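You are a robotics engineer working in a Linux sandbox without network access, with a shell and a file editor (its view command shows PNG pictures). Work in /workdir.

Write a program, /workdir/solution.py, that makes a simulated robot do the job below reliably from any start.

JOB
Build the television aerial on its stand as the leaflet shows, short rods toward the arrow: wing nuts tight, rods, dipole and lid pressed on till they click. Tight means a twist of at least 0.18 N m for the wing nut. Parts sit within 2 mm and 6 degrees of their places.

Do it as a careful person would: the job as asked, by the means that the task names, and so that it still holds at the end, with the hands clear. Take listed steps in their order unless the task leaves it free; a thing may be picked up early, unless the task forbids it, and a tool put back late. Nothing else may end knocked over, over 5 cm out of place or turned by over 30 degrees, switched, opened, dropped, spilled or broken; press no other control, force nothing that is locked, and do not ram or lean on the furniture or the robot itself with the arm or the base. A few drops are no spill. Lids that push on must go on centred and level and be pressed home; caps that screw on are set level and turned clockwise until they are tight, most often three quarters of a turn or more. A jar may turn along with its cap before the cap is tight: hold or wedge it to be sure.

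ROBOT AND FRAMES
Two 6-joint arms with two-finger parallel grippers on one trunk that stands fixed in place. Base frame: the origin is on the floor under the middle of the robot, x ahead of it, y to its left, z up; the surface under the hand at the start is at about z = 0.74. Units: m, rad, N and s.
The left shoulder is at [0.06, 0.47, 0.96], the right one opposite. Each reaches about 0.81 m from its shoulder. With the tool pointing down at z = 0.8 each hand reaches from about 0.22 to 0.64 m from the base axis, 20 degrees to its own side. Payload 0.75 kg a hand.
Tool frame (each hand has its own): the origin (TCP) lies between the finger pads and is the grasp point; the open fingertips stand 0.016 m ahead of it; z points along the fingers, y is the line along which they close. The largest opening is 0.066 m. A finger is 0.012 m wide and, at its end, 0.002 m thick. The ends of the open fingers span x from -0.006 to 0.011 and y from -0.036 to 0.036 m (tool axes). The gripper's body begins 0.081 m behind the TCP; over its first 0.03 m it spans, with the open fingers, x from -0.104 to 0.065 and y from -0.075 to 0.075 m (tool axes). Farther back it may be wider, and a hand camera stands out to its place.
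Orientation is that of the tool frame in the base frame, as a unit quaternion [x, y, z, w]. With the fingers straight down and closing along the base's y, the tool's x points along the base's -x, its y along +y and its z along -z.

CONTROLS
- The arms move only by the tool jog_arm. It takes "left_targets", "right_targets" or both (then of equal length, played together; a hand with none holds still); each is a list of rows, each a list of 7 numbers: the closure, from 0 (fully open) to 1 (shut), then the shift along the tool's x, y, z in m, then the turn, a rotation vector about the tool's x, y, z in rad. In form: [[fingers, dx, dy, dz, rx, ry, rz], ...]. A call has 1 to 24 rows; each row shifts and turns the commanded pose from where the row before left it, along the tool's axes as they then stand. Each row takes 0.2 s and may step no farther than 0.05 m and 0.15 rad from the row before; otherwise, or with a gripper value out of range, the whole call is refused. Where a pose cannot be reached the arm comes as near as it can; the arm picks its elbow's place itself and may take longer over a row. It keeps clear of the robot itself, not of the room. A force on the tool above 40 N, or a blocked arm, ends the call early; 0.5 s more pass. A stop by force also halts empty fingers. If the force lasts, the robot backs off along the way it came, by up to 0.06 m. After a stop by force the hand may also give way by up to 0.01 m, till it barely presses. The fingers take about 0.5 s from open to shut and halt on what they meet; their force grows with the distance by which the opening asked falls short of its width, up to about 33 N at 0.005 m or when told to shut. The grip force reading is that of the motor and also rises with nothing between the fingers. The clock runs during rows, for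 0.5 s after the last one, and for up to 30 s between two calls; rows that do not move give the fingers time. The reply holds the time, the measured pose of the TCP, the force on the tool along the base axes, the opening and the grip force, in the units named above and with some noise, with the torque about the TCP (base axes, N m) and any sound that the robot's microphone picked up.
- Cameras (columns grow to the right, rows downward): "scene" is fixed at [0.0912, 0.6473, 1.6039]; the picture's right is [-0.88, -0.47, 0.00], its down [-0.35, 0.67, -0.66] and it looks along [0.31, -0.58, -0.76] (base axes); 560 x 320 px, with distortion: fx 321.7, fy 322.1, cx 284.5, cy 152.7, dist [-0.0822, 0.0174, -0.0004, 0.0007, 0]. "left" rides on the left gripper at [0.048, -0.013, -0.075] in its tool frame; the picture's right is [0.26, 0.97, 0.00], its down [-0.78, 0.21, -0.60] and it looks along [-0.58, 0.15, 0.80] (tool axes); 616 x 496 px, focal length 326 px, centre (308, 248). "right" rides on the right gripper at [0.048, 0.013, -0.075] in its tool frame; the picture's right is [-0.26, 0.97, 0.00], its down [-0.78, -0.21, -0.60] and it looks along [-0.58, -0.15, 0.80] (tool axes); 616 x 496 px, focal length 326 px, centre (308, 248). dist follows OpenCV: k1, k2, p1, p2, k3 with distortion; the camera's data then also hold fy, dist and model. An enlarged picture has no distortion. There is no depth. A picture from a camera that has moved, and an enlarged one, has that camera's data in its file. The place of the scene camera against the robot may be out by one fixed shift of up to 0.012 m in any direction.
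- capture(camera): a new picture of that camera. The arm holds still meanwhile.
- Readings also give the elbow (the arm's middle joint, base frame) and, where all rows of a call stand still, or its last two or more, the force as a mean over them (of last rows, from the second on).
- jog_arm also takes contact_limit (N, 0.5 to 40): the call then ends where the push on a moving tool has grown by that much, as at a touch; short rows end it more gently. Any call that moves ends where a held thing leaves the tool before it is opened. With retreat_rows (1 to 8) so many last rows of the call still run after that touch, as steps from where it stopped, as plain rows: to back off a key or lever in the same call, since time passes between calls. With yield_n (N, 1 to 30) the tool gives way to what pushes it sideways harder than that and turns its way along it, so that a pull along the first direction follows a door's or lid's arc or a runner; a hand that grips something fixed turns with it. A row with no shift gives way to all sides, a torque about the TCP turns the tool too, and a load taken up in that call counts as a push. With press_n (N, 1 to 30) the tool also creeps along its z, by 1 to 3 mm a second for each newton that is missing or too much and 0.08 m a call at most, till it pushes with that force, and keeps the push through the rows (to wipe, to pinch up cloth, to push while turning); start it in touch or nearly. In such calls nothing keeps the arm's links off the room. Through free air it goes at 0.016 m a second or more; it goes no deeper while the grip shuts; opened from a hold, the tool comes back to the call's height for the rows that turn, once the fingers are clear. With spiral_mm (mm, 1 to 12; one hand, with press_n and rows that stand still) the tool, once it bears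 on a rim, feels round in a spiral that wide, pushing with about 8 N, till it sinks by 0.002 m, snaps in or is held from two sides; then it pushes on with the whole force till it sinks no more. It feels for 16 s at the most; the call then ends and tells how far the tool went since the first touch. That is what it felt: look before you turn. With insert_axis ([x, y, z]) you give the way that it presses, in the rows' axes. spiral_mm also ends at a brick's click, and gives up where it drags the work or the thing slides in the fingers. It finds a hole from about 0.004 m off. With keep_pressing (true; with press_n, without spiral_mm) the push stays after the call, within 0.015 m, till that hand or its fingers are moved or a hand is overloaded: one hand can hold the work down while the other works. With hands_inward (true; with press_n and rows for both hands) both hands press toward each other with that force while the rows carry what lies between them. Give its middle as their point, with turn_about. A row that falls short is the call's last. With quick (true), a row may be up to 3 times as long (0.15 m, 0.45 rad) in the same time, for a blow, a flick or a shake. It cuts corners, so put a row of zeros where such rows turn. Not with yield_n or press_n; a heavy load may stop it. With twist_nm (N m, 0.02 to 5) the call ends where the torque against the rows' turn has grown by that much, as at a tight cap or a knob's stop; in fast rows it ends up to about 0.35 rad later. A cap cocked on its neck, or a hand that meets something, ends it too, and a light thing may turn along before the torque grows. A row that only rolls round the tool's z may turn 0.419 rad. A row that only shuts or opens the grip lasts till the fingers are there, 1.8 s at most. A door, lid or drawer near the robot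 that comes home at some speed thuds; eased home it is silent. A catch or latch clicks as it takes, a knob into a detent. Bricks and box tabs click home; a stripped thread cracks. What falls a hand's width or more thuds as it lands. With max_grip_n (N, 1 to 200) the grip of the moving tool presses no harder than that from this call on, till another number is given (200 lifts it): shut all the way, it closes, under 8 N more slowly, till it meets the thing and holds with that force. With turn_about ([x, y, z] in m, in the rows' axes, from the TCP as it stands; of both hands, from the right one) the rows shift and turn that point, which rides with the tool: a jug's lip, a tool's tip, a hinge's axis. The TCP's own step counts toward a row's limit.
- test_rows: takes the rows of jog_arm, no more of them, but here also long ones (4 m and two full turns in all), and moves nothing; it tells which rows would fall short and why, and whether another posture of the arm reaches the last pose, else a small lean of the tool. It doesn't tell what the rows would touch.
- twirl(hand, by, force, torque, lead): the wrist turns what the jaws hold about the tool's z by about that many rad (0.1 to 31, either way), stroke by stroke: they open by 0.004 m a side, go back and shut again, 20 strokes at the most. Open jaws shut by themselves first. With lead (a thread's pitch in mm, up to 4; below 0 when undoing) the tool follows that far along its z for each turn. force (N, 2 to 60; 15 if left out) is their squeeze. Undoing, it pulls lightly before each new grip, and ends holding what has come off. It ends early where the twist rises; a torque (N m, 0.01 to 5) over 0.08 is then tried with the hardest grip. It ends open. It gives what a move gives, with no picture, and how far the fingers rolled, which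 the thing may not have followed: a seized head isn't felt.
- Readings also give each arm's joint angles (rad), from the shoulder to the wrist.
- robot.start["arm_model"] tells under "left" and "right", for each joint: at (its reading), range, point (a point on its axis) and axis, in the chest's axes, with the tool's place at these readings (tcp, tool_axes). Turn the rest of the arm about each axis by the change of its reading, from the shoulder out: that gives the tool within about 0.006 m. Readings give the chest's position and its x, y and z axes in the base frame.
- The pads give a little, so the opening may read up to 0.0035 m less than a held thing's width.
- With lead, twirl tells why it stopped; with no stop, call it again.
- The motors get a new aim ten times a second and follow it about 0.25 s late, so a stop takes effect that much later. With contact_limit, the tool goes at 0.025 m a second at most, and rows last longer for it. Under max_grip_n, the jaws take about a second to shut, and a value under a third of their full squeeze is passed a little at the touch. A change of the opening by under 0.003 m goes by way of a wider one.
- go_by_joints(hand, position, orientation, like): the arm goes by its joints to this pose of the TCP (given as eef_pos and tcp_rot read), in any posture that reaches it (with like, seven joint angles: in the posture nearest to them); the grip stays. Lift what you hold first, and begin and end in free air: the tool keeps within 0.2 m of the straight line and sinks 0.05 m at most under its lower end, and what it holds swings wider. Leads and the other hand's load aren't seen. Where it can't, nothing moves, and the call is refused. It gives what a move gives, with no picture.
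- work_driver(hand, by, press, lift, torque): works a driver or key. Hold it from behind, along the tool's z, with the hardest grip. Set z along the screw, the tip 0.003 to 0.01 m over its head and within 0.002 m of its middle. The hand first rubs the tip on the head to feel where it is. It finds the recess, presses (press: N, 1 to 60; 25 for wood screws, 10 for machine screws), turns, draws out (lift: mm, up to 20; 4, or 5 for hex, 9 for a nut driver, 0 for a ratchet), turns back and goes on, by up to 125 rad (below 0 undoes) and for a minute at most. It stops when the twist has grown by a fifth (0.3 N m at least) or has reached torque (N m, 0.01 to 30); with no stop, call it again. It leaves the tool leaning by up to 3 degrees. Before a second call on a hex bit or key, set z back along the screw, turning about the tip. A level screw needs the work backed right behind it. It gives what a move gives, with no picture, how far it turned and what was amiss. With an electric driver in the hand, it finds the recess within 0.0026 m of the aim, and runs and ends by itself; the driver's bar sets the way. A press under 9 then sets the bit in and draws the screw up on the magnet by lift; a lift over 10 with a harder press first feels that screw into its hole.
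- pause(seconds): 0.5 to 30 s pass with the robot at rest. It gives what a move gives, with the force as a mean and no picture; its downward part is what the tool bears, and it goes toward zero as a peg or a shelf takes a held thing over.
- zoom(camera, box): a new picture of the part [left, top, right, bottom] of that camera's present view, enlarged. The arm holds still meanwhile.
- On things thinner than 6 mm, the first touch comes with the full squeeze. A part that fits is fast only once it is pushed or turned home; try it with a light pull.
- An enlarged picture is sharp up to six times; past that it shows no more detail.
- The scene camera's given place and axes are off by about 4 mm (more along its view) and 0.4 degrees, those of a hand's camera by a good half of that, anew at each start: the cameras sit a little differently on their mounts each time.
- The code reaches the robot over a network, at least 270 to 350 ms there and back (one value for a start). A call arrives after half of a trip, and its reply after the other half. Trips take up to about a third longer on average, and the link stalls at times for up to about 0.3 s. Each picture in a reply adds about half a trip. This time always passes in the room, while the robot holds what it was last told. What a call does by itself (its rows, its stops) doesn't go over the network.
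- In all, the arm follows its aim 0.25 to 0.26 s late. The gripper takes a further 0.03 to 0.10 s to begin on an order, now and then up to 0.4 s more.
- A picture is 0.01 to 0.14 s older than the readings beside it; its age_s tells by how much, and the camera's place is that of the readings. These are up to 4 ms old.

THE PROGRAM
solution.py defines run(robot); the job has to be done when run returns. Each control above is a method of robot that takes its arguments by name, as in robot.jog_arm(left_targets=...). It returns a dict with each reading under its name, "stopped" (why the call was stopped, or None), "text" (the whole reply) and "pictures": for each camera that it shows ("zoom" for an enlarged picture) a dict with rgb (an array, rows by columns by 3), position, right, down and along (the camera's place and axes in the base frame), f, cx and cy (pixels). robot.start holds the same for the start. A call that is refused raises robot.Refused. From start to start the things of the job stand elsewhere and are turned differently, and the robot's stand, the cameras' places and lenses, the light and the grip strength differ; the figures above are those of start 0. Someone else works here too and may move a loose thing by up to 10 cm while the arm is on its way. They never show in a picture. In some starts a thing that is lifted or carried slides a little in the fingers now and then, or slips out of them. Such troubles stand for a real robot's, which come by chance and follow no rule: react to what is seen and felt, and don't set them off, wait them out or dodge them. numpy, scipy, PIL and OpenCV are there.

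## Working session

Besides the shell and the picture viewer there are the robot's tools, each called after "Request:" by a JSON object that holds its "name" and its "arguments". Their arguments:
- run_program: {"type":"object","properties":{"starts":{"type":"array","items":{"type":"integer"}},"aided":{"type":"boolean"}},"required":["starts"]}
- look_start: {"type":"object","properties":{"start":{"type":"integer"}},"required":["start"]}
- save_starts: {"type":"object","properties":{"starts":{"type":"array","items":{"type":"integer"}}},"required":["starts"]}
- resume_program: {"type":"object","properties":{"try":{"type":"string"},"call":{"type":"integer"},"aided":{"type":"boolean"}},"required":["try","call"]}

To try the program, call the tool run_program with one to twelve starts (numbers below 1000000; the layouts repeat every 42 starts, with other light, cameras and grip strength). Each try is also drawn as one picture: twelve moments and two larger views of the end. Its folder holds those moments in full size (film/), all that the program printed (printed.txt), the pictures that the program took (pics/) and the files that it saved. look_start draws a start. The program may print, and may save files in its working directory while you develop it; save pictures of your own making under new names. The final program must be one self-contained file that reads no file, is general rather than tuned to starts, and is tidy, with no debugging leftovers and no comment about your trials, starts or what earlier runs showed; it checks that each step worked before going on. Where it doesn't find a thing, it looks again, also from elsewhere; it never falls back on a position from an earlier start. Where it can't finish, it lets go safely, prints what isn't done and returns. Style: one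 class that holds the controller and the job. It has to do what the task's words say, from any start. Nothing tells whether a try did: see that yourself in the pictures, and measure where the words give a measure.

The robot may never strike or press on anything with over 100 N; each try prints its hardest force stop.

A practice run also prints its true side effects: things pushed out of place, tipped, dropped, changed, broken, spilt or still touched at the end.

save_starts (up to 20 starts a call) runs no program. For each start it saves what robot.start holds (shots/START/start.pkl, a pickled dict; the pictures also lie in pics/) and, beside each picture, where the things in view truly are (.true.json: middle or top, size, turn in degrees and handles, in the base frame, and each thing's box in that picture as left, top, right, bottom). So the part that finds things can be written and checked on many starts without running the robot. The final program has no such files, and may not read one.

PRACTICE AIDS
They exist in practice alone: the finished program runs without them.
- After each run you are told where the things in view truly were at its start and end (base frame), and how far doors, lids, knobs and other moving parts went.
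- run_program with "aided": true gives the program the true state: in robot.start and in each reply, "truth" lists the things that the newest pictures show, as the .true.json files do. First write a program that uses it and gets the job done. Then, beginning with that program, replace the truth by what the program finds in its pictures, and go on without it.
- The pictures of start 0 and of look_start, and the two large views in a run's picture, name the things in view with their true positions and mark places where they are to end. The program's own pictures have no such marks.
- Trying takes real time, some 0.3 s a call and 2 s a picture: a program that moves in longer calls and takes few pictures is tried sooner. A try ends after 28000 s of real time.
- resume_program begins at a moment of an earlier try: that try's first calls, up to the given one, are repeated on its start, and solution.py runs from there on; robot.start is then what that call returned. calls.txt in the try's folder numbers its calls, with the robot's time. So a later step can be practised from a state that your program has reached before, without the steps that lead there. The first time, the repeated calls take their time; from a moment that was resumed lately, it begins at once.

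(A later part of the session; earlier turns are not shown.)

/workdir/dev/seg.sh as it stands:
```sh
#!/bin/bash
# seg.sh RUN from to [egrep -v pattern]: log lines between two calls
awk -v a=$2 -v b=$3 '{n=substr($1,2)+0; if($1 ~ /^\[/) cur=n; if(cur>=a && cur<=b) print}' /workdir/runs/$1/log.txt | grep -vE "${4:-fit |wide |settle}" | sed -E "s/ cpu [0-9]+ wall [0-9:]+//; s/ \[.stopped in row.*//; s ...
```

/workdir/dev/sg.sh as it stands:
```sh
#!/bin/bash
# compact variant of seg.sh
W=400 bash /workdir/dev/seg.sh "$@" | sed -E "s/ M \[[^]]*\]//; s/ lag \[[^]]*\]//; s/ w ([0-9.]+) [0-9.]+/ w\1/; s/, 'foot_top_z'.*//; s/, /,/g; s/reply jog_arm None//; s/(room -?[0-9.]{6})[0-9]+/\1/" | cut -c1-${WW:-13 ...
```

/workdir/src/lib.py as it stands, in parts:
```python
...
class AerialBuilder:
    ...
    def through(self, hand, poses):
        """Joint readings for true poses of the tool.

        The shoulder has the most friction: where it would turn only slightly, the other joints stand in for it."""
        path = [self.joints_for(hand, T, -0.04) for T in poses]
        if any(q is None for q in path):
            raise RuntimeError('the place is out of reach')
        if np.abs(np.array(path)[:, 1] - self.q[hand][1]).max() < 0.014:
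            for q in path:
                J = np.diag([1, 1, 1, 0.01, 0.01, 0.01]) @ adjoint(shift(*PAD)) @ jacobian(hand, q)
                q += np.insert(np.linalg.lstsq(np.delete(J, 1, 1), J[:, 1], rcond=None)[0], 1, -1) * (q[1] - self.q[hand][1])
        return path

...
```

Request:
{"name": "run_program", "arguments": {"starts": [42,43,45,46,50,53,55,57,58,60,64,76], "aided": false}}

```text
start 42: the program ran to its end; ended at 3246 s after 1388 calls; force stops 0; side effects: none; picture: runs/043_start42/film.png
truly, at the start (base frame, m): aerial stand middle [0.506, -0.027, 0.803], turned -91.0 degrees; aerial boom middle [0.331, -0.027, 0.761], turned -91.0 degrees; boom clamp middle [0.596, -0.014, 0.753], turned 66.0 degrees; reflector bracket middle [0.404, 0.19, 0.793], turned -91.0 degrees; balun board middle [0.422, -0.401, 0.757], turned 11.0 degrees; wing nut middle [0.638, 0.113, 0.756], turned -73.0 degrees; wing nut middle [0.574, 0.254, 0.756], turned 33.0 degrees; wing nut middle [0.391, 0.447, 0.747], turned -179.0 degrees; folded dipole middle [0.399, -0.17, 0.761], turned -1.0 degrees; dipole lid middle [0.567, -0.281, 0.759], turned -44.0 degrees; reflector rod middle [0.497, 0.393, 0.758], turned -91.0 degrees; reflector rod middle [0.497, 0.346, 0.758], turned -91.0 degrees; reflector rod middle [0.496, 0.299, 0.758], turned -91.0 degrees; long director rod middle [0.382, -0.351, 0.758], turned -91.0 degrees; long director rod middle [0.643, -0.527, 0.751], turned -8.0 degrees; medium director rod middle [0.521, -0.531, 0.751], turned -25.0 degrees
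truly, at the end (base frame, m): aerial stand middle [0.478, 0.003, 0.803], turned -90.0 degrees; aerial boom middle [0.479, 0.001, 0.846], turned -90.0 degrees; boom clamp middle [0.479, 0.014, 0.844], turned -90.0 degrees; reflector bracket middle [0.479, 0.234, 0.884], turned -90.0 degrees; wing nut middle [0.478, -0.012, 0.859], turned -116.0 degrees; wing nut middle [0.478, 0.038, 0.859], turned 20.0 degrees; wing nut middle [0.478, 0.279, 0.86], turned 9.0 degrees; folded dipole middle [0.479, 0.139, 0.852], turned -90.0 degrees; dipole lid middle [0.479, 0.139, 0.872], turned 90.0 degrees; reflector rod middle [0.479, 0.239, 0.866], turned -90.0 degrees; reflector rod middle [0.479, 0.215, 0.9], turned 89.0 degrees; reflector rod middle [0.479, 0.191, 0.934], turned 91.0 degrees; long director rod middle [0.382, -0.351, 0.758], turned -91.0 degrees; long director rod middle [0.479, 0.082, 0.849], turned 90.0 degrees; medium director rod middle [0.521, -0.531, 0.751], turned -25.0 degrees; medium director rod middle [0.561, -0.401, 0.758], turned -91.0 degrees
not done: red, red, yellow, yellow, green, green
mounted 12 t 3245.6

start 43: the program ran to its end; ended at 2510 s after 1445 calls; force stops 0; side effects: none; picture: runs/043_start43/film.png
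truly, at the start (base frame, m): aerial stand middle [0.51, 0.015, 0.803], turned -90.0 degrees; aerial boom middle [0.335, 0.013, 0.761], turned -90.0 degrees; boom clamp middle [0.49, 0.24, 0.753], turned -161.0 degrees; reflector bracket middle [0.405, 0.23, 0.793], turned -90.0 degrees; balun board middle [0.623, -0.064, 0.757], turned -87.0 degrees; wing nut middle [0.584, 0.257, 0.756], turned 63.0 degrees; wing nut middle [0.592, 0.043, 0.756], turned -69.0 degrees; wing nut middle [0.633, 0.119, 0.756], turned 167.0 degrees; folded dipole middle [0.405, -0.13, 0.761], turned 0.0 degrees; dipole lid middle [0.55, -0.252, 0.759], turned 134.0 degrees; reflector rod middle [0.44, 0.486, 0.747], turned 92.0 degrees; reflector rod middle [0.495, 0.388, 0.758], turned -90.0 degrees; reflector rod middle [0.495, 0.341, 0.758], turned -90.0 degrees; long director rod middle [0.39, -0.311, 0.758], turned -90.0 degrees; long director rod middle [0.547, -0.448, 0.751], turned -128.0 degrees; medium director rod middle [0.39, -0.358, 0.758], turned -90.0 degrees
truly, at the end (base frame, m): aerial stand middle [0.49, 0.034, 0.803], turned -90.0 degrees; aerial boom middle [0.489, 0.031, 0.846], turned -90.0 degrees; boom clamp middle [0.49, 0.044, 0.844], turned -90.0 degrees; reflector bracket middle [0.491, 0.264, 0.884], turned -90.0 degrees; wing nut middle [0.49, 0.019, 0.859], turned 76.0 degrees; wing nut middle [0.49, 0.069, 0.859], turned -52.0 degrees; wing nut middle [0.491, 0.309, 0.86], turned -116.0 degrees; folded dipole middle [0.49, 0.169, 0.852], turned -91.0 degrees; dipole lid middle [0.49, 0.169, 0.872], turned 89.0 degrees; reflector rod middle [0.491, 0.221, 0.934], turned 90.0 degrees; reflector rod middle [0.491, 0.269, 0.866], turned 89.0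 degrees; reflector rod middle [0.491, 0.245, 0.9], turned 90.0 degrees; long director rod middle [0.49, 0.112, 0.85], turned 89.0 degrees; medium director rod middle [0.489, -0.081, 0.85], turned 89.0 degrees; medium director rod middle [0.488, -0.136, 0.85], turned -90.0 degrees; short director rod middle [0.488, -0.191, 0.85], turned -90.0 degrees
the aerial is built
mounted 18 t 2510.0

start 45: the program ran to its end; ended at 2060 s after 1087 calls; force stops 0; side effects: none; picture: runs/043_start45/film.png
truly, at the start (base frame, m): aerial stand middle [0.46, 0.015, 0.803], turned -90.0 degrees; aerial boom middle [0.285, 0.013, 0.761], turned -90.0 degrees; boom clamp middle [0.355, 0.09, 0.753], turned -90.0 degrees; reflector bracket middle [0.355, 0.23, 0.793], turned -90.0 degrees; balun board middle [0.582, -0.206, 0.757], turned -100.0 degrees; wing nut middle [0.486, 0.292, 0.756], turned 89.0 degrees; wing nut middle [0.595, 0.178, 0.756], turned -116.0 degrees; wing nut middle [0.534, -0.047, 0.756], turned -32.0 degrees; folded dipole middle [0.357, -0.098, 0.761], turned 7.0 degrees; dipole lid middle [0.551, -0.133, 0.759], turned 150.0 degrees; reflector rod middle [0.445, 0.435, 0.758], turned -90.0 degrees; reflector rod middle [0.469, 0.378, 0.758], turned -89.0 degrees; reflector rod middle [0.445, 0.341, 0.758], turned -90.0 degrees; long director rod middle [0.434, -0.272, 0.758], turned -88.0 degrees; long director rod middle [0.51, -0.38, 0.758], turned 108.0 degrees; medium director rod middle [0.34, -0.358, 0.758], turned -90.0 degrees
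truly, at the end (base frame, m): aerial stand middle [0.46, 0.004, 0.803], turned -90.0 degrees; aerial boom middle [0.46, 0.002, 0.846], turned -90.0 degrees; boom clamp middle [0.46, 0.013, 0.844], turned 90.0 degrees; reflector bracket middle [0.461, 0.235, 0.884], turned -90.0 degrees; wing nut middle [0.46, 0.039, 0.859], turned 106.0 degrees; wing nut middle [0.46, -0.011, 0.859], turned -114.0 degrees; wing nut middle [0.461, 0.279, 0.86], turned -55.0 degrees; folded dipole middle [0.461, 0.139, 0.852], turned 90.0 degrees; dipole lid middle [0.461, 0.139, 0.872], turned -90.0 degrees; reflector rod middle [0.461, 0.215, 0.9], turned 90.0 degrees; reflector rod middle [0.461, 0.239, 0.866], turned -90.0 degrees; reflector rod middle [0.461, 0.191, 0.934], turned -89.0 degrees; long director rod middle [0.46, -0.056, 0.85], turned -91.0 degrees; medium director rod middle [0.46, -0.111, 0.85], turned 90.0 degrees; medium director rod middle [0.46, -0.166, 0.85], turned -90.0 degrees; short director rod middle [0.46, -0.276, 0.85], turned -90.0 degrees
the aerial is built
mounted 18 t 2059.9

start 46: the program ran to its end; ended at 2448 s after 1294 calls; force stops 0; side effects: none; picture: runs/043_start46/film.png
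truly, at the start (base frame, m): aerial stand middle [0.51, 0.065, 0.803], turned -90.0 degrees; aerial boom middle [0.335, 0.063, 0.761], turned -90.0 degrees; boom clamp middle [0.597, 0.108, 0.753], turned -81.0 degrees; reflector bracket middle [0.405, 0.28, 0.793], turned -90.0 degrees; balun board middle [0.494, -0.489, 0.75], turned 91.0 degrees; wing nut middle [0.429, 0.092, 0.756], turned -143.0 degrees; wing nut middle [0.636, 0.25, 0.756], turned 37.0 degrees; folded dipole middle [0.405, -0.08, 0.761], turned 0.0 degrees; dipole lid middle [0.615, -0.047, 0.759], turned -155.0 degrees; reflector rod middle [0.495, 0.485, 0.758], turned -90.0 degrees; reflector rod middle [0.495, 0.438, 0.758], turned -90.0 degrees; reflector rod middle [0.427, 0.535, 0.751], turned 91.0 degrees; long director rod middle [0.39, -0.261, 0.758], turned -90.0 degrees; long director rod middle [0.644, -0.373, 0.758], turned -41.0 degrees; medium director rod middle [0.482, -0.306, 0.758], turned 81.0 degrees; medium director rod middle [0.371, -0.469, 0.751], turned 86.0 degrees
truly, at the end (base frame, m): aerial stand middle [0.496, 0.092, 0.803], turned -89.0 degrees; aerial boom middle [0.496, 0.09, 0.846], turned -89.0 degrees; boom clamp middle [0.495, 0.103, 0.844], turned 91.0 degrees; reflector bracket middle [0.491, 0.324, 0.884], turned -89.0 degrees; wing nut middle [0.495, 0.127, 0.859], turned 89.0 degrees; wing nut middle [0.49, 0.367, 0.86], turned -172.0 degrees; folded dipole middle [0.493, 0.227, 0.852], turned 91.0 degrees; dipole lid middle [0.493, 0.227, 0.872], turned -88.0 degrees; reflector rod middle [0.49, 0.328, 0.866], turned -89.0 degrees; reflector rod middle [0.491, 0.304, 0.9], turned 91.0 degrees; reflector rod middle [0.491, 0.28, 0.934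], turned 91.0 degrees; long director rod middle [0.494, 0.17, 0.85], turned 91.0 degrees; medium director rod middle [0.498, -0.023, 0.85], turned 91.0 degrees; medium director rod middle [0.499, -0.078, 0.85], turned -88.0 degrees; short director rod middle [0.502, -0.188, 0.85], turned 91.0 degrees; short director rod middle [0.501, -0.133, 0.85], turned 91.0 degrees
the aerial is built
mounted 18 t 2448.2

start 50: the program ran to its end; ended at 1950 s after 1093 calls; force stops 0; side effects: none; picture: runs/043_start50/film.png
truly, at the start (base frame, m): aerial stand middle [0.51, 0.065, 0.803], turned -90.0 degrees; aerial boom middle [0.335, 0.063, 0.761], turned -90.0 degrees; boom clamp middle [0.629, 0.149, 0.753], turned -119.0 degrees; reflector bracket middle [0.405, 0.28, 0.793], turned -90.0 degrees; balun board middle [0.592, 0.025, 0.757], turned -115.0 degrees; wing nut middle [0.473, 0.533, 0.749], turned -77.0 degrees; wing nut middle [0.621, 0.258, 0.756], turned 67.0 degrees; wing nut middle [0.47, 0.338, 0.756], turned 7.0 degrees; folded dipole middle [0.405, -0.08, 0.761], turned 0.0 degrees; dipole lid middle [0.5, -0.175, 0.759], turned -90.0 degrees; reflector rod middle [0.495, 0.485, 0.758], turned -90.0 degrees; reflector rod middle [0.495, 0.438, 0.758], turned -90.0 degrees; reflector rod middle [0.495, 0.391, 0.758], turned -90.0 degrees; long director rod middle [0.39, -0.261, 0.758], turned -90.0 degrees; long director rod middle [0.617, -0.36, 0.758], turned 73.0 degrees; medium director rod middle [0.376, -0.472, 0.751], turned -93.0 degrees
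truly, at the end (base frame, m): aerial stand middle [0.473, 0.095, 0.803], turned -89.0 degrees; aerial boom middle [0.473, 0.092, 0.846], turned -89.0 degrees; boom clamp middle [0.472, 0.105, 0.844], turned -89.0 degrees; reflector bracket middle [0.469, 0.324, 0.884], turned -89.0 degrees; wing nut middle [0.474, 0.08, 0.859], turned -97.0 degrees; wing nut middle [0.473, 0.13, 0.859], turned 99.0 degrees; wing nut middle [0.468, 0.37, 0.86], turned -152.0 degrees; folded dipole middle [0.47, 0.23, 0.852], turned 91.0 degrees; dipole lid middle [0.47, 0.23, 0.872], turned 91.0 degrees; reflector rod middle [0.469, 0.329, 0.865], turned -89.0 degrees; reflector rod middle [0.47, 0.305, 0.9], turned -89.0 degrees; reflector rod middle [0.47, 0.281, 0.934], turned -89.0 degrees; long director rod middle [0.471, 0.173, 0.85], turned 91.0 degrees; long director rod middle [0.473, 0.035, 0.85], turned 91.0 degrees; medium director rod middle [0.475, -0.075, 0.85], turned 91.0 degrees; medium director rod middle [0.474, -0.02, 0.85], turned 91.0 degrees
the aerial is built
mounted 18 t 1950.2

start 53: the program ran to its end; ended at 2088 s after 1224 calls; force stops 0; side effects: none; picture: runs/043_start53/film.png
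truly, at the start (base frame, m): aerial stand middle [0.46, 0.115, 0.803], turned -90.0 degrees; aerial boom middle [0.285, 0.113, 0.761], turned -90.0 degrees; boom clamp middle [0.355, 0.19, 0.753], turned -90.0 degrees; reflector bracket middle [0.355, 0.331, 0.793], turned -90.0 degrees; balun board middle [0.558, 0.077, 0.757], turned -159.0 degrees; wing nut middle [0.543, 0.23, 0.756], turned 159.0 degrees; wing nut middle [0.494, 0.32, 0.756], turned -62.0 degrees; wing nut middle [0.54, 0.123, 0.756], turned 173.0 degrees; folded dipole middle [0.355, -0.03, 0.761], turned 0.0 degrees; dipole lid middle [0.549, -0.07, 0.759], turned 41.0 degrees; reflector rod middle [0.418, 0.553, 0.758], turned -75.0 degrees; reflector rod middle [0.445, 0.488, 0.758], turned -90.0 degrees; reflector rod middle [0.445, 0.441, 0.758], turned -90.0 degrees; long director rod middle [0.34, -0.211, 0.758], turned -90.0 degrees; long director rod middle [0.505, -0.334, 0.756], turned 33.0 degrees; medium director rod middle [0.34, -0.258, 0.758], turned -90.0 degrees
truly, at the end (base frame, m): aerial stand middle [0.462, 0.114, 0.803], turned -90.0 degrees; aerial boom middle [0.462, 0.112, 0.846], turned -90.0 degrees; boom clamp middle [0.462, 0.124, 0.844], turned 90.0 degrees; reflector bracket middle [0.463, 0.345, 0.884], turned -90.0 degrees; wing nut middle [0.462, 0.149, 0.859], turned 118.0 degrees; wing nut middle [0.464, 0.39, 0.86], turned -170.0 degrees; wing nut middle [0.462, 0.099, 0.859], turned -100.0 degrees; folded dipole middle [0.463, 0.25, 0.852], turned 90.0 degrees; dipole lid middle [0.463, 0.25, 0.872], turned -90.0 degrees; reflector rod middle [0.463, 0.349, 0.865], turned -90.0 degrees; reflector rod middle [0.463, 0.325, 0.9], turned -90.0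 degrees; reflector rod middle [0.463, 0.301, 0.934], turned -90.0 degrees; long director rod middle [0.463, 0.193, 0.85], turned 90.0 degrees; long director rod middle [0.462, 0.055, 0.85], turned 90.0 degrees; medium director rod middle [0.461, -0.055, 0.85], turned 89.0 degrees; medium director rod middle [0.461, 0.0, 0.85], turned 90.0 degrees
the aerial is built
mounted 18 t 2087.7

start 55: the program ran to its end; ended at 1317 s after 704 calls; force stops 0; side effects: none; picture: runs/043_start55/film.png
truly, at the start (base frame, m): aerial stand middle [0.452, 0.124, 0.803], turned -90.0 degrees; aerial boom middle [0.277, 0.122, 0.761], turned -90.0 degrees; boom clamp middle [0.549, 0.013, 0.753], turned -28.0 degrees; reflector bracket middle [0.348, 0.34, 0.793], turned -90.0 degrees; balun board middle [0.56, 0.083, 0.757], turned -46.0 degrees; wing nut middle [0.481, 0.584, 0.751], turned -103.0 degrees; wing nut middle [0.498, 0.341, 0.756], turned 8.0 degrees; wing nut middle [0.539, 0.167, 0.756], turned -92.0 degrees; folded dipole middle [0.347, -0.021, 0.761], turned 0.0 degrees; dipole lid middle [0.595, -0.266, 0.759], turned 140.0 degrees; reflector rod middle [0.438, 0.544, 0.758], turned -90.0 degrees; reflector rod middle [0.438, 0.497, 0.758], turned -90.0 degrees; reflector rod middle [0.566, 0.441, 0.758], turned 94.0 degrees; long director rod middle [0.438, -0.433, 0.751], turned -26.0 degrees; long director rod middle [0.47, -0.232, 0.758], turned 154.0 degrees; medium director rod middle [0.331, -0.249, 0.758], turned -90.0 degrees
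truly, at the end (base frame, m): aerial stand middle [0.453, 0.123, 0.803], turned -90.0 degrees; aerial boom middle [0.453, 0.12, 0.846], turned -90.0 degrees; boom clamp middle [0.453, 0.133, 0.844], turned 90.0 degrees; reflector bracket middle [0.348, 0.34, 0.793], turned -90.0 degrees; balun board middle [0.56, 0.083, 0.757], turned -46.0 degrees; wing nut middle [0.453, 0.108, 0.865], turned 159.0 degrees; wing nut middle [0.427, 0.338, 0.756], turned 55.0 degrees; wing nut middle [0.269, 0.171, 0.756], turned -150.0 degrees; folded dipole middle [0.347, -0.021, 0.761], turned 0.0 degrees; dipole lid middle [0.595, -0.266, 0.759], turned 140.0 degrees; reflector rod middle [0.438, 0.544, 0.758], turned -90.0 degrees; reflector rod middle [0.438, 0.497, 0.758], turned -90.0 degrees; reflector rod middle [0.566, 0.441, 0.758], turned 94.0 degrees; long director rod middle [0.438, -0.433, 0.751], turned -26.0 degrees; long director rod middle [0.471, -0.232, 0.758], turned 154.0 degrees; medium director rod middle [0.331, -0.249, 0.758], turned -90.0 degrees
not done: nut, nut, bracket, nut, dipole, balun, lid, reflector, reflector, reflector, red, red, yellow, yellow, green, green
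mounted 2 t 1316.4

start 57: the program ran to its end; ended at 3281 s after 1489 calls; force stops 0; side effects: none; picture: runs/043_start57/film.png
truly, at the start (base frame, m): aerial stand middle [0.482, -0.015, 0.803], turned -99.0 degrees; aerial boom middle [0.285, -0.037, 0.761], turned -90.0 degrees; boom clamp middle [0.439, 0.275, 0.753], turned 74.0 degrees; reflector bracket middle [0.355, 0.18, 0.793], turned -90.0 degrees; balun board middle [0.598, -0.31, 0.757], turned 111.0 degrees; wing nut middle [0.362, 0.297, 0.756], turned 17.0 degrees; wing nut middle [0.595, 0.252, 0.756], turned -58.0 degrees; wing nut middle [0.528, 0.298, 0.756], turned -114.0 degrees; folded dipole middle [0.355, -0.18, 0.761], turned 0.0 degrees; dipole lid middle [0.45, -0.275, 0.759], turned -90.0 degrees; reflector rod middle [0.445, 0.385, 0.758], turned -90.0 degrees; reflector rod middle [0.445, 0.338, 0.758], turned -90.0 degrees; reflector rod middle [0.435, 0.431, 0.751], turned 94.0 degrees; long director rod middle [0.34, -0.361, 0.758], turned -90.0 degrees; long director rod middle [0.563, -0.409, 0.758], turned 89.0 degrees; medium director rod middle [0.511, -0.477, 0.758], turned -85.0 degrees
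truly, at the end (base frame, m): aerial stand middle [0.459, -0.048, 0.803], turned -100.0 degrees; aerial boom middle [0.459, -0.05, 0.846], turned -100.0 degrees; boom clamp middle [0.461, -0.039, 0.844], turned 80.0 degrees; reflector bracket middle [0.499, 0.178, 0.884], turned -100.0 degrees; wing nut middle [0.465, -0.013, 0.859], turned 103.0 degrees; wing nut middle [0.457, -0.063, 0.859], turned -102.0 degrees; folded dipole middle [0.483, 0.085, 0.852], turned 79.0 degrees; dipole lid middle [0.483, 0.085, 0.872], turned 79.0 degrees; reflector rod middle [0.435, 0.434, 0.751], turned 94.0 degrees; long director rod middle [0.34, -0.361, 0.758], turned -90.0 degrees; long director rod middle [0.563, -0.409, 0.758], turned 89.0 degrees; medium director rod middle [0.511, -0.477, 0.758], turned -85.0 degrees; medium director rod middle [0.55, -0.582, 0.751], turned 87.0 degrees; short director rod middle [0.525, -0.361, 0.758], turned -90.0 degrees; short director rod middle [0.35, -0.529, 0.751], turned -4.0 degrees; yellow cloth middle [0.511, 0.591, 0.758]
not done: reflector, red, red, yellow, yellow, green, green
mounted 11 t 3281.0

start 58: the program ran to its end; ended at 2283 s after 1248 calls; force stops 0; side effects: none; picture: runs/043_start58/film.png
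truly, at the start (base frame, m): aerial stand middle [0.51, -0.085, 0.803], turned -90.0 degrees; aerial boom middle [0.335, -0.087, 0.761], turned -90.0 degrees; boom clamp middle [0.61, 0.043, 0.753], turned 157.0 degrees; reflector bracket middle [0.405, 0.131, 0.793], turned -90.0 degrees; balun board middle [0.593, -0.097, 0.757], turned 142.0 degrees; wing nut middle [0.666, 0.176, 0.749], turned -92.0 degrees; wing nut middle [0.38, 0.376, 0.749], turned 14.0 degrees; wing nut middle [0.526, 0.385, 0.749], turned -36.0 degrees; folded dipole middle [0.405, -0.23, 0.761], turned 0.0 degrees; dipole lid middle [0.503, -0.356, 0.759], turned 9.0 degrees; reflector rod middle [0.495, 0.335, 0.758], turned -90.0 degrees; reflector rod middle [0.495, 0.288, 0.758], turned -90.0 degrees; reflector rod middle [0.444, 0.251, 0.758], turned 93.0 degrees; long director rod middle [0.501, -0.654, 0.751], turned 46.0 degrees; long director rod middle [0.665, -0.473, 0.756], turned 68.0 degrees; medium director rod middle [0.453, -0.458, 0.758], turned -88.0 degrees
truly, at the end (base frame, m): aerial stand middle [0.52, -0.095, 0.803], turned -91.0 degrees; aerial boom middle [0.52, -0.097, 0.846], turned -91.0 degrees; boom clamp middle [0.52, -0.086, 0.844], turned -91.0 degrees; reflector bracket middle [0.524, 0.135, 0.884], turned -91.0 degrees; wing nut middle [0.525, 0.181, 0.86], turned -176.0 degrees; wing nut middle [0.52, -0.11, 0.859], turned -28.0 degrees; wing nut middle [0.521, -0.06, 0.859], turned -78.0 degrees; folded dipole middle [0.522, 0.041, 0.852], turned 89.0 degrees; dipole lid middle [0.522, 0.041, 0.872], turned -91.0 degrees; reflector rod middle [0.524, 0.14, 0.866], turned 90.0 degrees; reflector rod middle [0.524, 0.116, 0.9], turned -91.0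 degrees; reflector rod middle [0.523, 0.092, 0.934], turned 89.0 degrees; long director rod middle [0.518, -0.154, 0.85], turned -91.0 degrees; long director rod middle [0.521, -0.016, 0.85], turned 89.0 degrees; medium director rod middle [0.517, -0.209, 0.85], turned 89.0 degrees; medium director rod middle [0.516, -0.264, 0.85], turned -90.0 degrees
the aerial is built
mounted 18 t 2282.4

start 60: the program ran to its end; ended at 2038 s after 1078 calls; force stops 0; side effects: none; picture: runs/043_start60/film.png
truly, at the start (base frame, m): aerial stand middle [0.51, 0.015, 0.803], turned -90.0 degrees; aerial boom middle [0.335, 0.013, 0.761], turned -90.0 degrees; boom clamp middle [0.396, 0.125, 0.753], turned -4.0 degrees; reflector bracket middle [0.405, 0.23, 0.793], turned -90.0 degrees; balun board middle [0.629, -0.254, 0.757], turned 7.0 degrees; wing nut middle [0.299, 0.162, 0.756], turned 112.0 degrees; wing nut middle [0.383, 0.082, 0.756], turned 134.0 degrees; wing nut middle [0.578, 0.221, 0.756], turned 167.0 degrees; folded dipole middle [0.405, -0.13, 0.761], turned 0.0 degrees; dipole lid middle [0.483, -0.22, 0.759], turned 153.0 degrees; reflector rod middle [0.495, 0.435, 0.758], turned -90.0 degrees; reflector rod middle [0.495, 0.388, 0.758], turned -90.0 degrees; reflector rod middle [0.495, 0.341, 0.758], turned -90.0 degrees; long director rod middle [0.39, -0.311, 0.758], turned -90.0 degrees; long director rod middle [0.597, -0.448, 0.751], turned 59.0 degrees; medium director rod middle [0.39, -0.358, 0.758], turned -90.0 degrees
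truly, at the end (base frame, m): aerial stand middle [0.494, 0.049, 0.803], turned -91.0 degrees; aerial boom middle [0.494, 0.046, 0.846], turned -91.0 degrees; boom clamp middle [0.494, 0.059, 0.844], turned -91.0 degrees; reflector bracket middle [0.498, 0.279, 0.884], turned -91.0 degrees; wing nut middle [0.495, 0.084, 0.859], turned -53.0 degrees; wing nut middle [0.494, 0.034, 0.859], turned 66.0 degrees; wing nut middle [0.499, 0.323, 0.86], turned -35.0 degrees; folded dipole middle [0.497, 0.183, 0.852], turned -91.0 degrees; dipole lid middle [0.497, 0.183, 0.872], turned 89.0 degrees; reflector rod middle [0.498, 0.283, 0.866], turned -91.0 degrees; reflector rod middle [0.498, 0.259, 0.9], turned 89.0 degrees; reflector rod middle [0.497, 0.235, 0.934], turned -91.0 degrees; long director rod middle [0.496, 0.126, 0.85], turned 89.0 degrees; long director rod middle [0.493, -0.012, 0.85], turned 89.0 degrees; medium director rod middle [0.492, -0.067, 0.85], turned 90.0 degrees; medium director rod middle [0.491, -0.122, 0.85], turned -91.0 degrees
the aerial is built
mounted 18 t 2038.0

start 64: the program ran to its end; ended at 2274 s after 1224 calls; force stops 0; side effects: none; picture: runs/043_start64/film.png
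truly, at the start (base frame, m): aerial stand middle [0.51, -0.035, 0.803], turned -90.0 degrees; aerial boom middle [0.335, -0.037, 0.761], turned -90.0 degrees; boom clamp middle [0.404, 0.061, 0.753], turned 30.0 degrees; reflector bracket middle [0.405, 0.181, 0.793], turned -90.0 degrees; balun board middle [0.486, -0.252, 0.757], turned -137.0 degrees; wing nut middle [0.581, 0.047, 0.756], turned 75.0 degrees; wing nut middle [0.422, -0.013, 0.756], turned -55.0 degrees; wing nut middle [0.608, -0.041, 0.756], turned 110.0 degrees; folded dipole middle [0.405, -0.18, 0.761], turned 0.0 degrees; dipole lid middle [0.464, -0.526, 0.752], turned -5.0 degrees; reflector rod middle [0.437, 0.434, 0.751], turned -93.0 degrees; reflector rod middle [0.572, 0.352, 0.758], turned 91.0 degrees; reflector rod middle [0.495, 0.291, 0.758], turned -90.0 degrees; long director rod middle [0.39, -0.361, 0.758], turned -90.0 degrees; long director rod middle [0.625, -0.5, 0.747], turned 103.0 degrees; medium director rod middle [0.438, -0.398, 0.758], turned 95.0 degrees
truly, at the end (base frame, m): aerial stand middle [0.491, -0.062, 0.803], turned -89.0 degrees; aerial boom middle [0.491, -0.065, 0.846], turned -90.0 degrees; boom clamp middle [0.491, -0.051, 0.844], turned 90.0 degrees; reflector bracket middle [0.49, 0.168, 0.884], turned -90.0 degrees; wing nut middle [0.491, -0.077, 0.859], turned -24.0 degrees; wing nut middle [0.491, -0.027, 0.859], turned 2.0 degrees; folded dipole middle [0.49, 0.073, 0.852], turned 90.0 degrees; dipole lid middle [0.49, 0.073, 0.872], turned 90.0 degrees; reflector rod middle [0.49, 0.172, 0.866], turned 90.0 degrees; reflector rod middle [0.491, 0.148, 0.9], turned -89.0 degrees; reflector rod middle [0.491, 0.124, 0.934], turned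 90.0 degrees; long director rod middle [0.491, 0.016, 0.85], turned -90.0 degrees; long director rod middle [0.491, -0.122, 0.85], turned -90.0 degrees; medium director rod middle [0.491, -0.177, 0.85], turned -90.0 degrees; medium director rod middle [0.491, -0.232, 0.85], turned -90.0 degrees; short director rod middle [0.491, -0.287, 0.85], turned 90.0 degrees
the aerial is built
mounted 18 t 2273.7

start 76: the program ran to its end; ended at 2410 s after 1408 calls; force stops 0; side effects: none; picture: runs/043_start76/film.png
truly, at the start (base frame, m): aerial stand middle [0.51, 0.015, 0.803], turned -90.0 degrees; aerial boom middle [0.335, 0.013, 0.761], turned -90.0 degrees; boom clamp middle [0.613, 0.055, 0.753], turned -43.0 degrees; reflector bracket middle [0.405, 0.231, 0.793], turned -90.0 degrees; balun board middle [0.624, -0.071, 0.757], turned 68.0 degrees; wing nut middle [0.523, 0.275, 0.756], turned 120.0 degrees; wing nut middle [0.554, 0.221, 0.756], turned -79.0 degrees; wing nut middle [0.409, 0.093, 0.756], turned -112.0 degrees; folded dipole middle [0.405, -0.13, 0.761], turned 0.0 degrees; dipole lid middle [0.701, -0.246, 0.752], turned 174.0 degrees; reflector rod middle [0.446, 0.458, 0.758], turned -99.0 degrees; reflector rod middle [0.495, 0.388, 0.758], turned -90.0 degrees; reflector rod middle [0.495, 0.341, 0.758], turned -90.0 degrees; long director rod middle [0.39, -0.311, 0.758], turned -90.0 degrees; long director rod middle [0.595, -0.418, 0.758], turned 38.0 degrees; medium director rod middle [0.351, -0.352, 0.758], turned -83.0 degrees
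truly, at the end (base frame, m): aerial stand middle [0.481, 0.042, 0.803], turned -90.0 degrees; aerial boom middle [0.481, 0.039, 0.846], turned -90.0 degrees; boom clamp middle [0.482, 0.051, 0.844], turned -90.0 degrees; reflector bracket middle [0.484, 0.271, 0.884], turned -90.0 degrees; wing nut middle [0.484, 0.316, 0.86], turned -140.0 degrees; wing nut middle [0.481, 0.077, 0.859], turned -70.0 degrees; wing nut middle [0.481, 0.027, 0.859], turned 104.0 degrees; folded dipole middle [0.482, 0.176, 0.852], turned -91.0 degrees; dipole lid middle [0.482, 0.176, 0.872], turned -91.0 degrees; reflector rod middle [0.484, 0.275, 0.866], turned -90.0 degrees; reflector rod middle [0.483, 0.251, 0.9], turned 90.0 degrees; reflector rod middle [0.483, 0.227, 0.934], turned 90.0 degrees; long director rod middle [0.482, 0.119, 0.85], turned 90.0 degrees; long director rod middle [0.481, -0.019, 0.85], turned 89.0 degrees; medium director rod middle [0.48, -0.129, 0.85], turned -90.0 degrees; medium director rod middle [0.48, -0.074, 0.85], turned 90.0 degrees
the aerial is built
mounted 18 t 2409.4
```

```bash
cd /workdir; for k in 42 55 57; do echo == $k; grep -hE "SETBACK|GAVE|REFASTEN|SLIDE|RESYNC|CHECKPOINT done|SET DOWN|left the tool|thud" runs/043_start$k/log.txt | sed 's/ cpu.*//; s/RuntimeError//' | cut -c1-110 | head -70; done
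```

```text
== 42
[38] SLIDE [-31.44 -30.78   0.  ] stand ('right', np.float64(1.3), 0.3) [0.64 0.63]
[74] SET DOWN clamp True True [ 573.8 -349.2  747.1] yaw 149.5 up [0. 0.] lean 49
[113] CHECKPOINT done boom t 266.5
[141] CHECKPOINT done clamp t 310.9
[216]    reply jog_arm stopped in row 11 (right hand): the held thing left the tool; the commanded pose is now
[221]    reply jog_arm stopped in row 8 (right hand): the held thing left the tool; the commanded pose is now 
[229]    reply jog_arm stopped in row 2 (right hand): the held thing left the tool; the commanded pose is now 
[230]    reply jog_arm stopped in row 2 (right hand): the held thing left the tool; the commanded pose is now 
[238] CHECKPOINT done nut 2 t 515.9
[238] SLIDE [ 0.21 60.    0.  ] clamp ('right', np.float64(0.9), 0.0) [0.58 0.62]
[262] SLIDE [ 14.24 -14.05   0.  ] clamp ('left', np.float64(0.5), 0.0) [0.62 0.58]
[337]    reply jog_arm stopped in row 11 (left hand): the held thing left the tool; the commanded pose is now 
[351]    reply jog_arm stopped in row 11 (left hand): the held thing left the tool; the commanded pose is now 
[361] CHECKPOINT done nut 1 t 775.6
[390] CHECKPOINT done bracket t 819.0
[406] SET DOWN nut 3 True False [378.2 177.9 763.1] yaw 143.1 up [16.7 28.3] lean 56
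[475]    RESYNC left [-0.01 -0.05  0.1   0.02 -0.06 -0.02]
[475] SETBACK ('the hand was stopped on its way') 
[596] SETBACK ('no nut is to be found') 
[722] SETBACK ('no nut is to be found') 
[829] SET DOWN nut 3 True False [378.3 103.2 755. ] yaw -0.1 up [ -0.6 -57.1] lean 41
[855]    reply jog_arm stopped in row 2 (left hand): the held thing left the tool; the commanded pose is now t
[855] SETBACK ('the nut 3 has slipped out') 
[857]    reply jog_arm None ['heard: thud']
[923] SET DOWN nut 3 True False [379.6 227.7 750.7] yaw -176.2 up [12.2 28.5] lean 44
[1011] CHECKPOINT done nut 3 t 2543.7
[1025] SET DOWN dipole True True [352.7   2.6 747. ] yaw -0.6 up [0. 0.] lean 2
[1063] CHECKPOINT done dipole t 2642.8
[1080] SET DOWN balun True True [327.9   2.4 749. ] yaw 59.4 up [0. 0.] lean 2
[1118] CHECKPOINT done balun t 2745.7
[1134] SET DOWN lid True True [352.8   2.4 747. ] yaw -90.6 up [0. 0.] lean 3
[1185] CHECKPOINT done lid t 2871.3
[1216] CHECKPOINT done reflector 3 t 2921.0
[1263] CHECKPOINT done reflector 1 t 2991.6
[1279] SET DOWN reflector 2 True True [332.5 378.1 747. ] yaw -0.6 up [0. 0.] lean 37
[1333] CHECKPOINT done reflector 2 t 3128.1
[1347] SET DOWN red 2 True True [328.2 -21.9 747. ] yaw -0.6 up [0. 0.] lean 30
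== 55
[46] SET DOWN clamp True True [340.  198.5 747. ] yaw -89.8 up [0. 0.] lean 25
[149] CHECKPOINT done boom t 271.3
[248] CHECKPOINT done clamp t 395.5
[285]    reply jog_arm stopped in row 1 (left hand): the held thing left the tool; the commanded pose is now t
[286] SETBACK ('the nut 3 sits badly in the fingers') 
[321] SETBACK ('the hand has met something') 
[327] SET DOWN nut 1 True False [265.8 146.6 747. ] yaw 0.1 up [0. 0.] lean 7
[365] SETBACK ('the hand has met something') 
[371] SET DOWN nut 1 True False [265.8  96.5 747. ] yaw 60.1 up [0. 0.] lean 1
[406] SETBACK ('the hand has met something') 
[411] SET DOWN nut 1 True False [266.   96.3 747. ] yaw -179.9 up [0. 0.] lean 0
[446] SETBACK ('the hand has met something') 
[452] SET DOWN nut 1 True False [265.8 121.3 747. ] yaw -59.9 up [0. 0.] lean 0
[489] SETBACK ('the hand has met something') 
[493] SET DOWN nut 1 True False [265.8  96.3 747. ] yaw -29.9 up [0. 0.] lean 2
[528] SETBACK ('the hand has met something') 
[532] SET DOWN nut 1 True False [265.6  96.3 747. ] yaw 90.1 up [0. 0.] lean 1
[569] SETBACK ('the hand has met something') 
[574] SET DOWN nut 1 True False [265.5 170.8 747. ] yaw -179.9 up [0. 0.] lean 1
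[606] SETBACK ('the hand has met something') 
[610] SET DOWN nut 1 True False [266.3 121.6 747. ] yaw 120.1 up [0. 0.] lean 4
[646] SETBACK ('the hand has met something') 
[651] SET DOWN nut 1 True False [266.4  96.6 747. ] yaw 60.1 up [0. 0.] lean 1
[687] SETBACK ('the hand has met something') 
[694] SET DOWN nut 1 True False [266.4 146.6 747. ] yaw 90.1 up [0. 0.] lean 27
[694] SETBACK ('the nut 1 has turned in the fingers') 
[697] SET DOWN nut 1 True False [266.3 171.6 747. ] yaw -149.9 up [0. 0.] lean 27
== 57
[130] SLIDE [-22.82 -37.62   0.  ] stand ('right', np.float64(0.6), 0.0) [0.62 0.6 ]
[185] CHECKPOINT done boom t 460.4
[257] CHECKPOINT done clamp t 557.8
[338] CHECKPOINT done nut 3 t 729.2
[423] CHECKPOINT done nut 1 t 908.8
[482] CHECKPOINT done bracket t 989.9
[562] CHECKPOINT done nut 2 t 1147.4
[568] SETBACK ('the place is out of reach') 
[577] SETBACK ('the hand has met something') 
[592] SETBACK ('the fingers have missed the dipole') 
[624] SETBACK ('the fingers have missed the dipole') 
[641] SETBACK ('the dipole is not to be seen from close by') 
[663] SETBACK ('there is no way to take the dipole') 
[788] CHECKPOINT done dipole t 1660.2
[821] CHECKPOINT done balun t 1718.0
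[836] SET DOWN lid True True [292.   10.5 747. ] yaw 60.0 up [0. 0.] lean 21
[862] SETBACK ('the lid sits badly in the fingers') 
[868] SET DOWN lid True False [291.8 160.7 747. ] yaw -90.0 up [0. 0.] lean 1
[957] CHECKPOINT done lid t 1963.1
[957] REFASTEN ['dipole', 'lid'] 1
[974] CHECKPOINT done dipole t 1994.5
[1008] CHECKPOINT done reflector 1 t 2046.1
[1093] CHECKPOINT done reflector 2 t 2162.2
[1221] SETBACK ('no reflector is to be found') 
[1344] SETBACK ('no reflector is to be found') 
[1376]    RESYNC right [-0.01  0.03 -0.01  0.08 -0.01 -0.08]
[1376] SETBACK ('the hand was stopped on its way') 
```

```bash
cd /workdir; WW=170 bash dev/sg.sh 043_start55 274 292 " fit | wide |settle|travel|spot" | head -24; echo; WW=150 bash dev/sg.sh 043_start42 406 600 " fit | wide |settle|travel|relaxed" | grep -v "spot.*\[\]" | awk '/spot/{n++; if(n>14) next} {print}' | head -36; echo; grep -h "accepted refl" runs/043_start57/log.txt | cut -c1-140; grep -hE "spot \[ ?4[0-9][0-9]\. +4[1-5][0-9]" runs/043_start57/log.txt | cut -c1-150 | awk 'NR%6==1' | head -12
```

```text
[274] in hand 7 deeper 1.2
[278] lower [0.9 1.3 5.4 0.3 -0.8 0.1] F [-0.9,1.8,1.2] w0.0138 tool [450.7 107.4 879.]
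[279] lower [-0.5 -0.8 1.8 -0.1 -0.4 -0.3] F [0.2,-0.7,3.4] w0.0138 tool [449.2 105.6 875.4]
[280] lower [-0.1 0.1 -0.4 0.1 -0.5 0.5] F [-1.7,2.3,6.1] w0.0134 tool [449.6 106.3 873.2]
[281] lower [0.2 0.1 -0.5 0.3 -0.6 0.1] F [-5.3,5.2,6.9] w0.0134 tool [449.9 106.3 873.1]
[282] lower [0.4 0.1 -0.6 0.3 -0.6 0.2] F [-6.6,6.4,10.6] w0.013 tool [450.1 106.2 873.]
[282] PECK nut 3 [0. 0.] [0.4 0.1 -0.6 0.3 -0.6 0.2] False 0.5
[283] relaxed F [-0.3,-1.0,-0.7] w0.013 tool [450.4 106.4 874.8]
[285] reply jog_arm stopped in row 1 (left hand): the held thing left the tool
[286] in hand 7 deeper -7.5
[286] SETBACK RuntimeError('the nut 3 sits badly in the fingers') 
[287] relaxed F [2.3,-2.5,-2.1] w0.0 tool [452.9 107.8 884.5]

[406] SET DOWN nut 3 True False [378.2 177.9 763.1] yaw 143.1 up [16.7 28.3] lean 56
[416] spot [383. 194.] view 1 1.47 ['nut -0.14 t177']
[416] spot [383. 194.] view 0 1.46 ['nut -0.10 t82']
[416] spot [279. 162.] view 0 1.04 ['nut -0.22 t97']
[416] spot [247. 110.] view 1 0.78 ['nut -0.18 t1']
[416] spot [702. 63.] view 0 0.74 ['nut 0.03 t15','nut 0.04 t93']
[421] spot [382. 195.] view 3 1.51 ['nut 0.20 t117']
[421] spot [383. 192.] view 2 1.44 ['nut -0.07 t81']
[426] spot [381. 190.] view 4 1.47 ['nut -0.94 t30']
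[455] spot [388. 193.] view 7 1.72 ['nut -1.11 t15','nut -0.66 t104']
[455] spot [385. 197.] view 8 1.71 ['nut -0.06 t111']
[455] spot [744. -327.] view 15 1.26 ['nut -0.01 t15']
[455] spot [739. -315.] view 17 1.21 ['nut -0.01 t3','nut -0.11 t170']
[455] spot [383. 212.] view 10 1.19 ['nut -1.37 t7','nut -1.93 t173']
[455] spot [756. -201.] view 12 1.05 ['nut 0.03 t9','nut -0.00 t82']
[475] RESYNC left [-0.01 -0.05 0.1 0.02 -0.06 -0.02]
[475] SETBACK RuntimeError('the hand was stopped on its way') 
[596] SETBACK RuntimeError('no nut is to be found') 

[29] accepted reflector 1 0.74 [436.  343.1 739. ] yaw 90.6 up [1.9 5.5] 4 low 738
[34] accepted reflector 2 1.43 [435.9 390.8 746.2] yaw 90.1 up [  1.  -14.1] 6 low 744
[1488] accepted reflector 3 2.01 [428.9 419.1 757.4] yaw 94.3 up [-4.1 57.1] 12 low 750
[629]   spot [423. 437.] view 1 1.12 ['reflector 0.23 t4', 'reflector 0.04 t175']
[1488]   spot [421. 427.] view 42 1.14 ['reflector 0.19 t2', 'reflector 2.01 t90']
```

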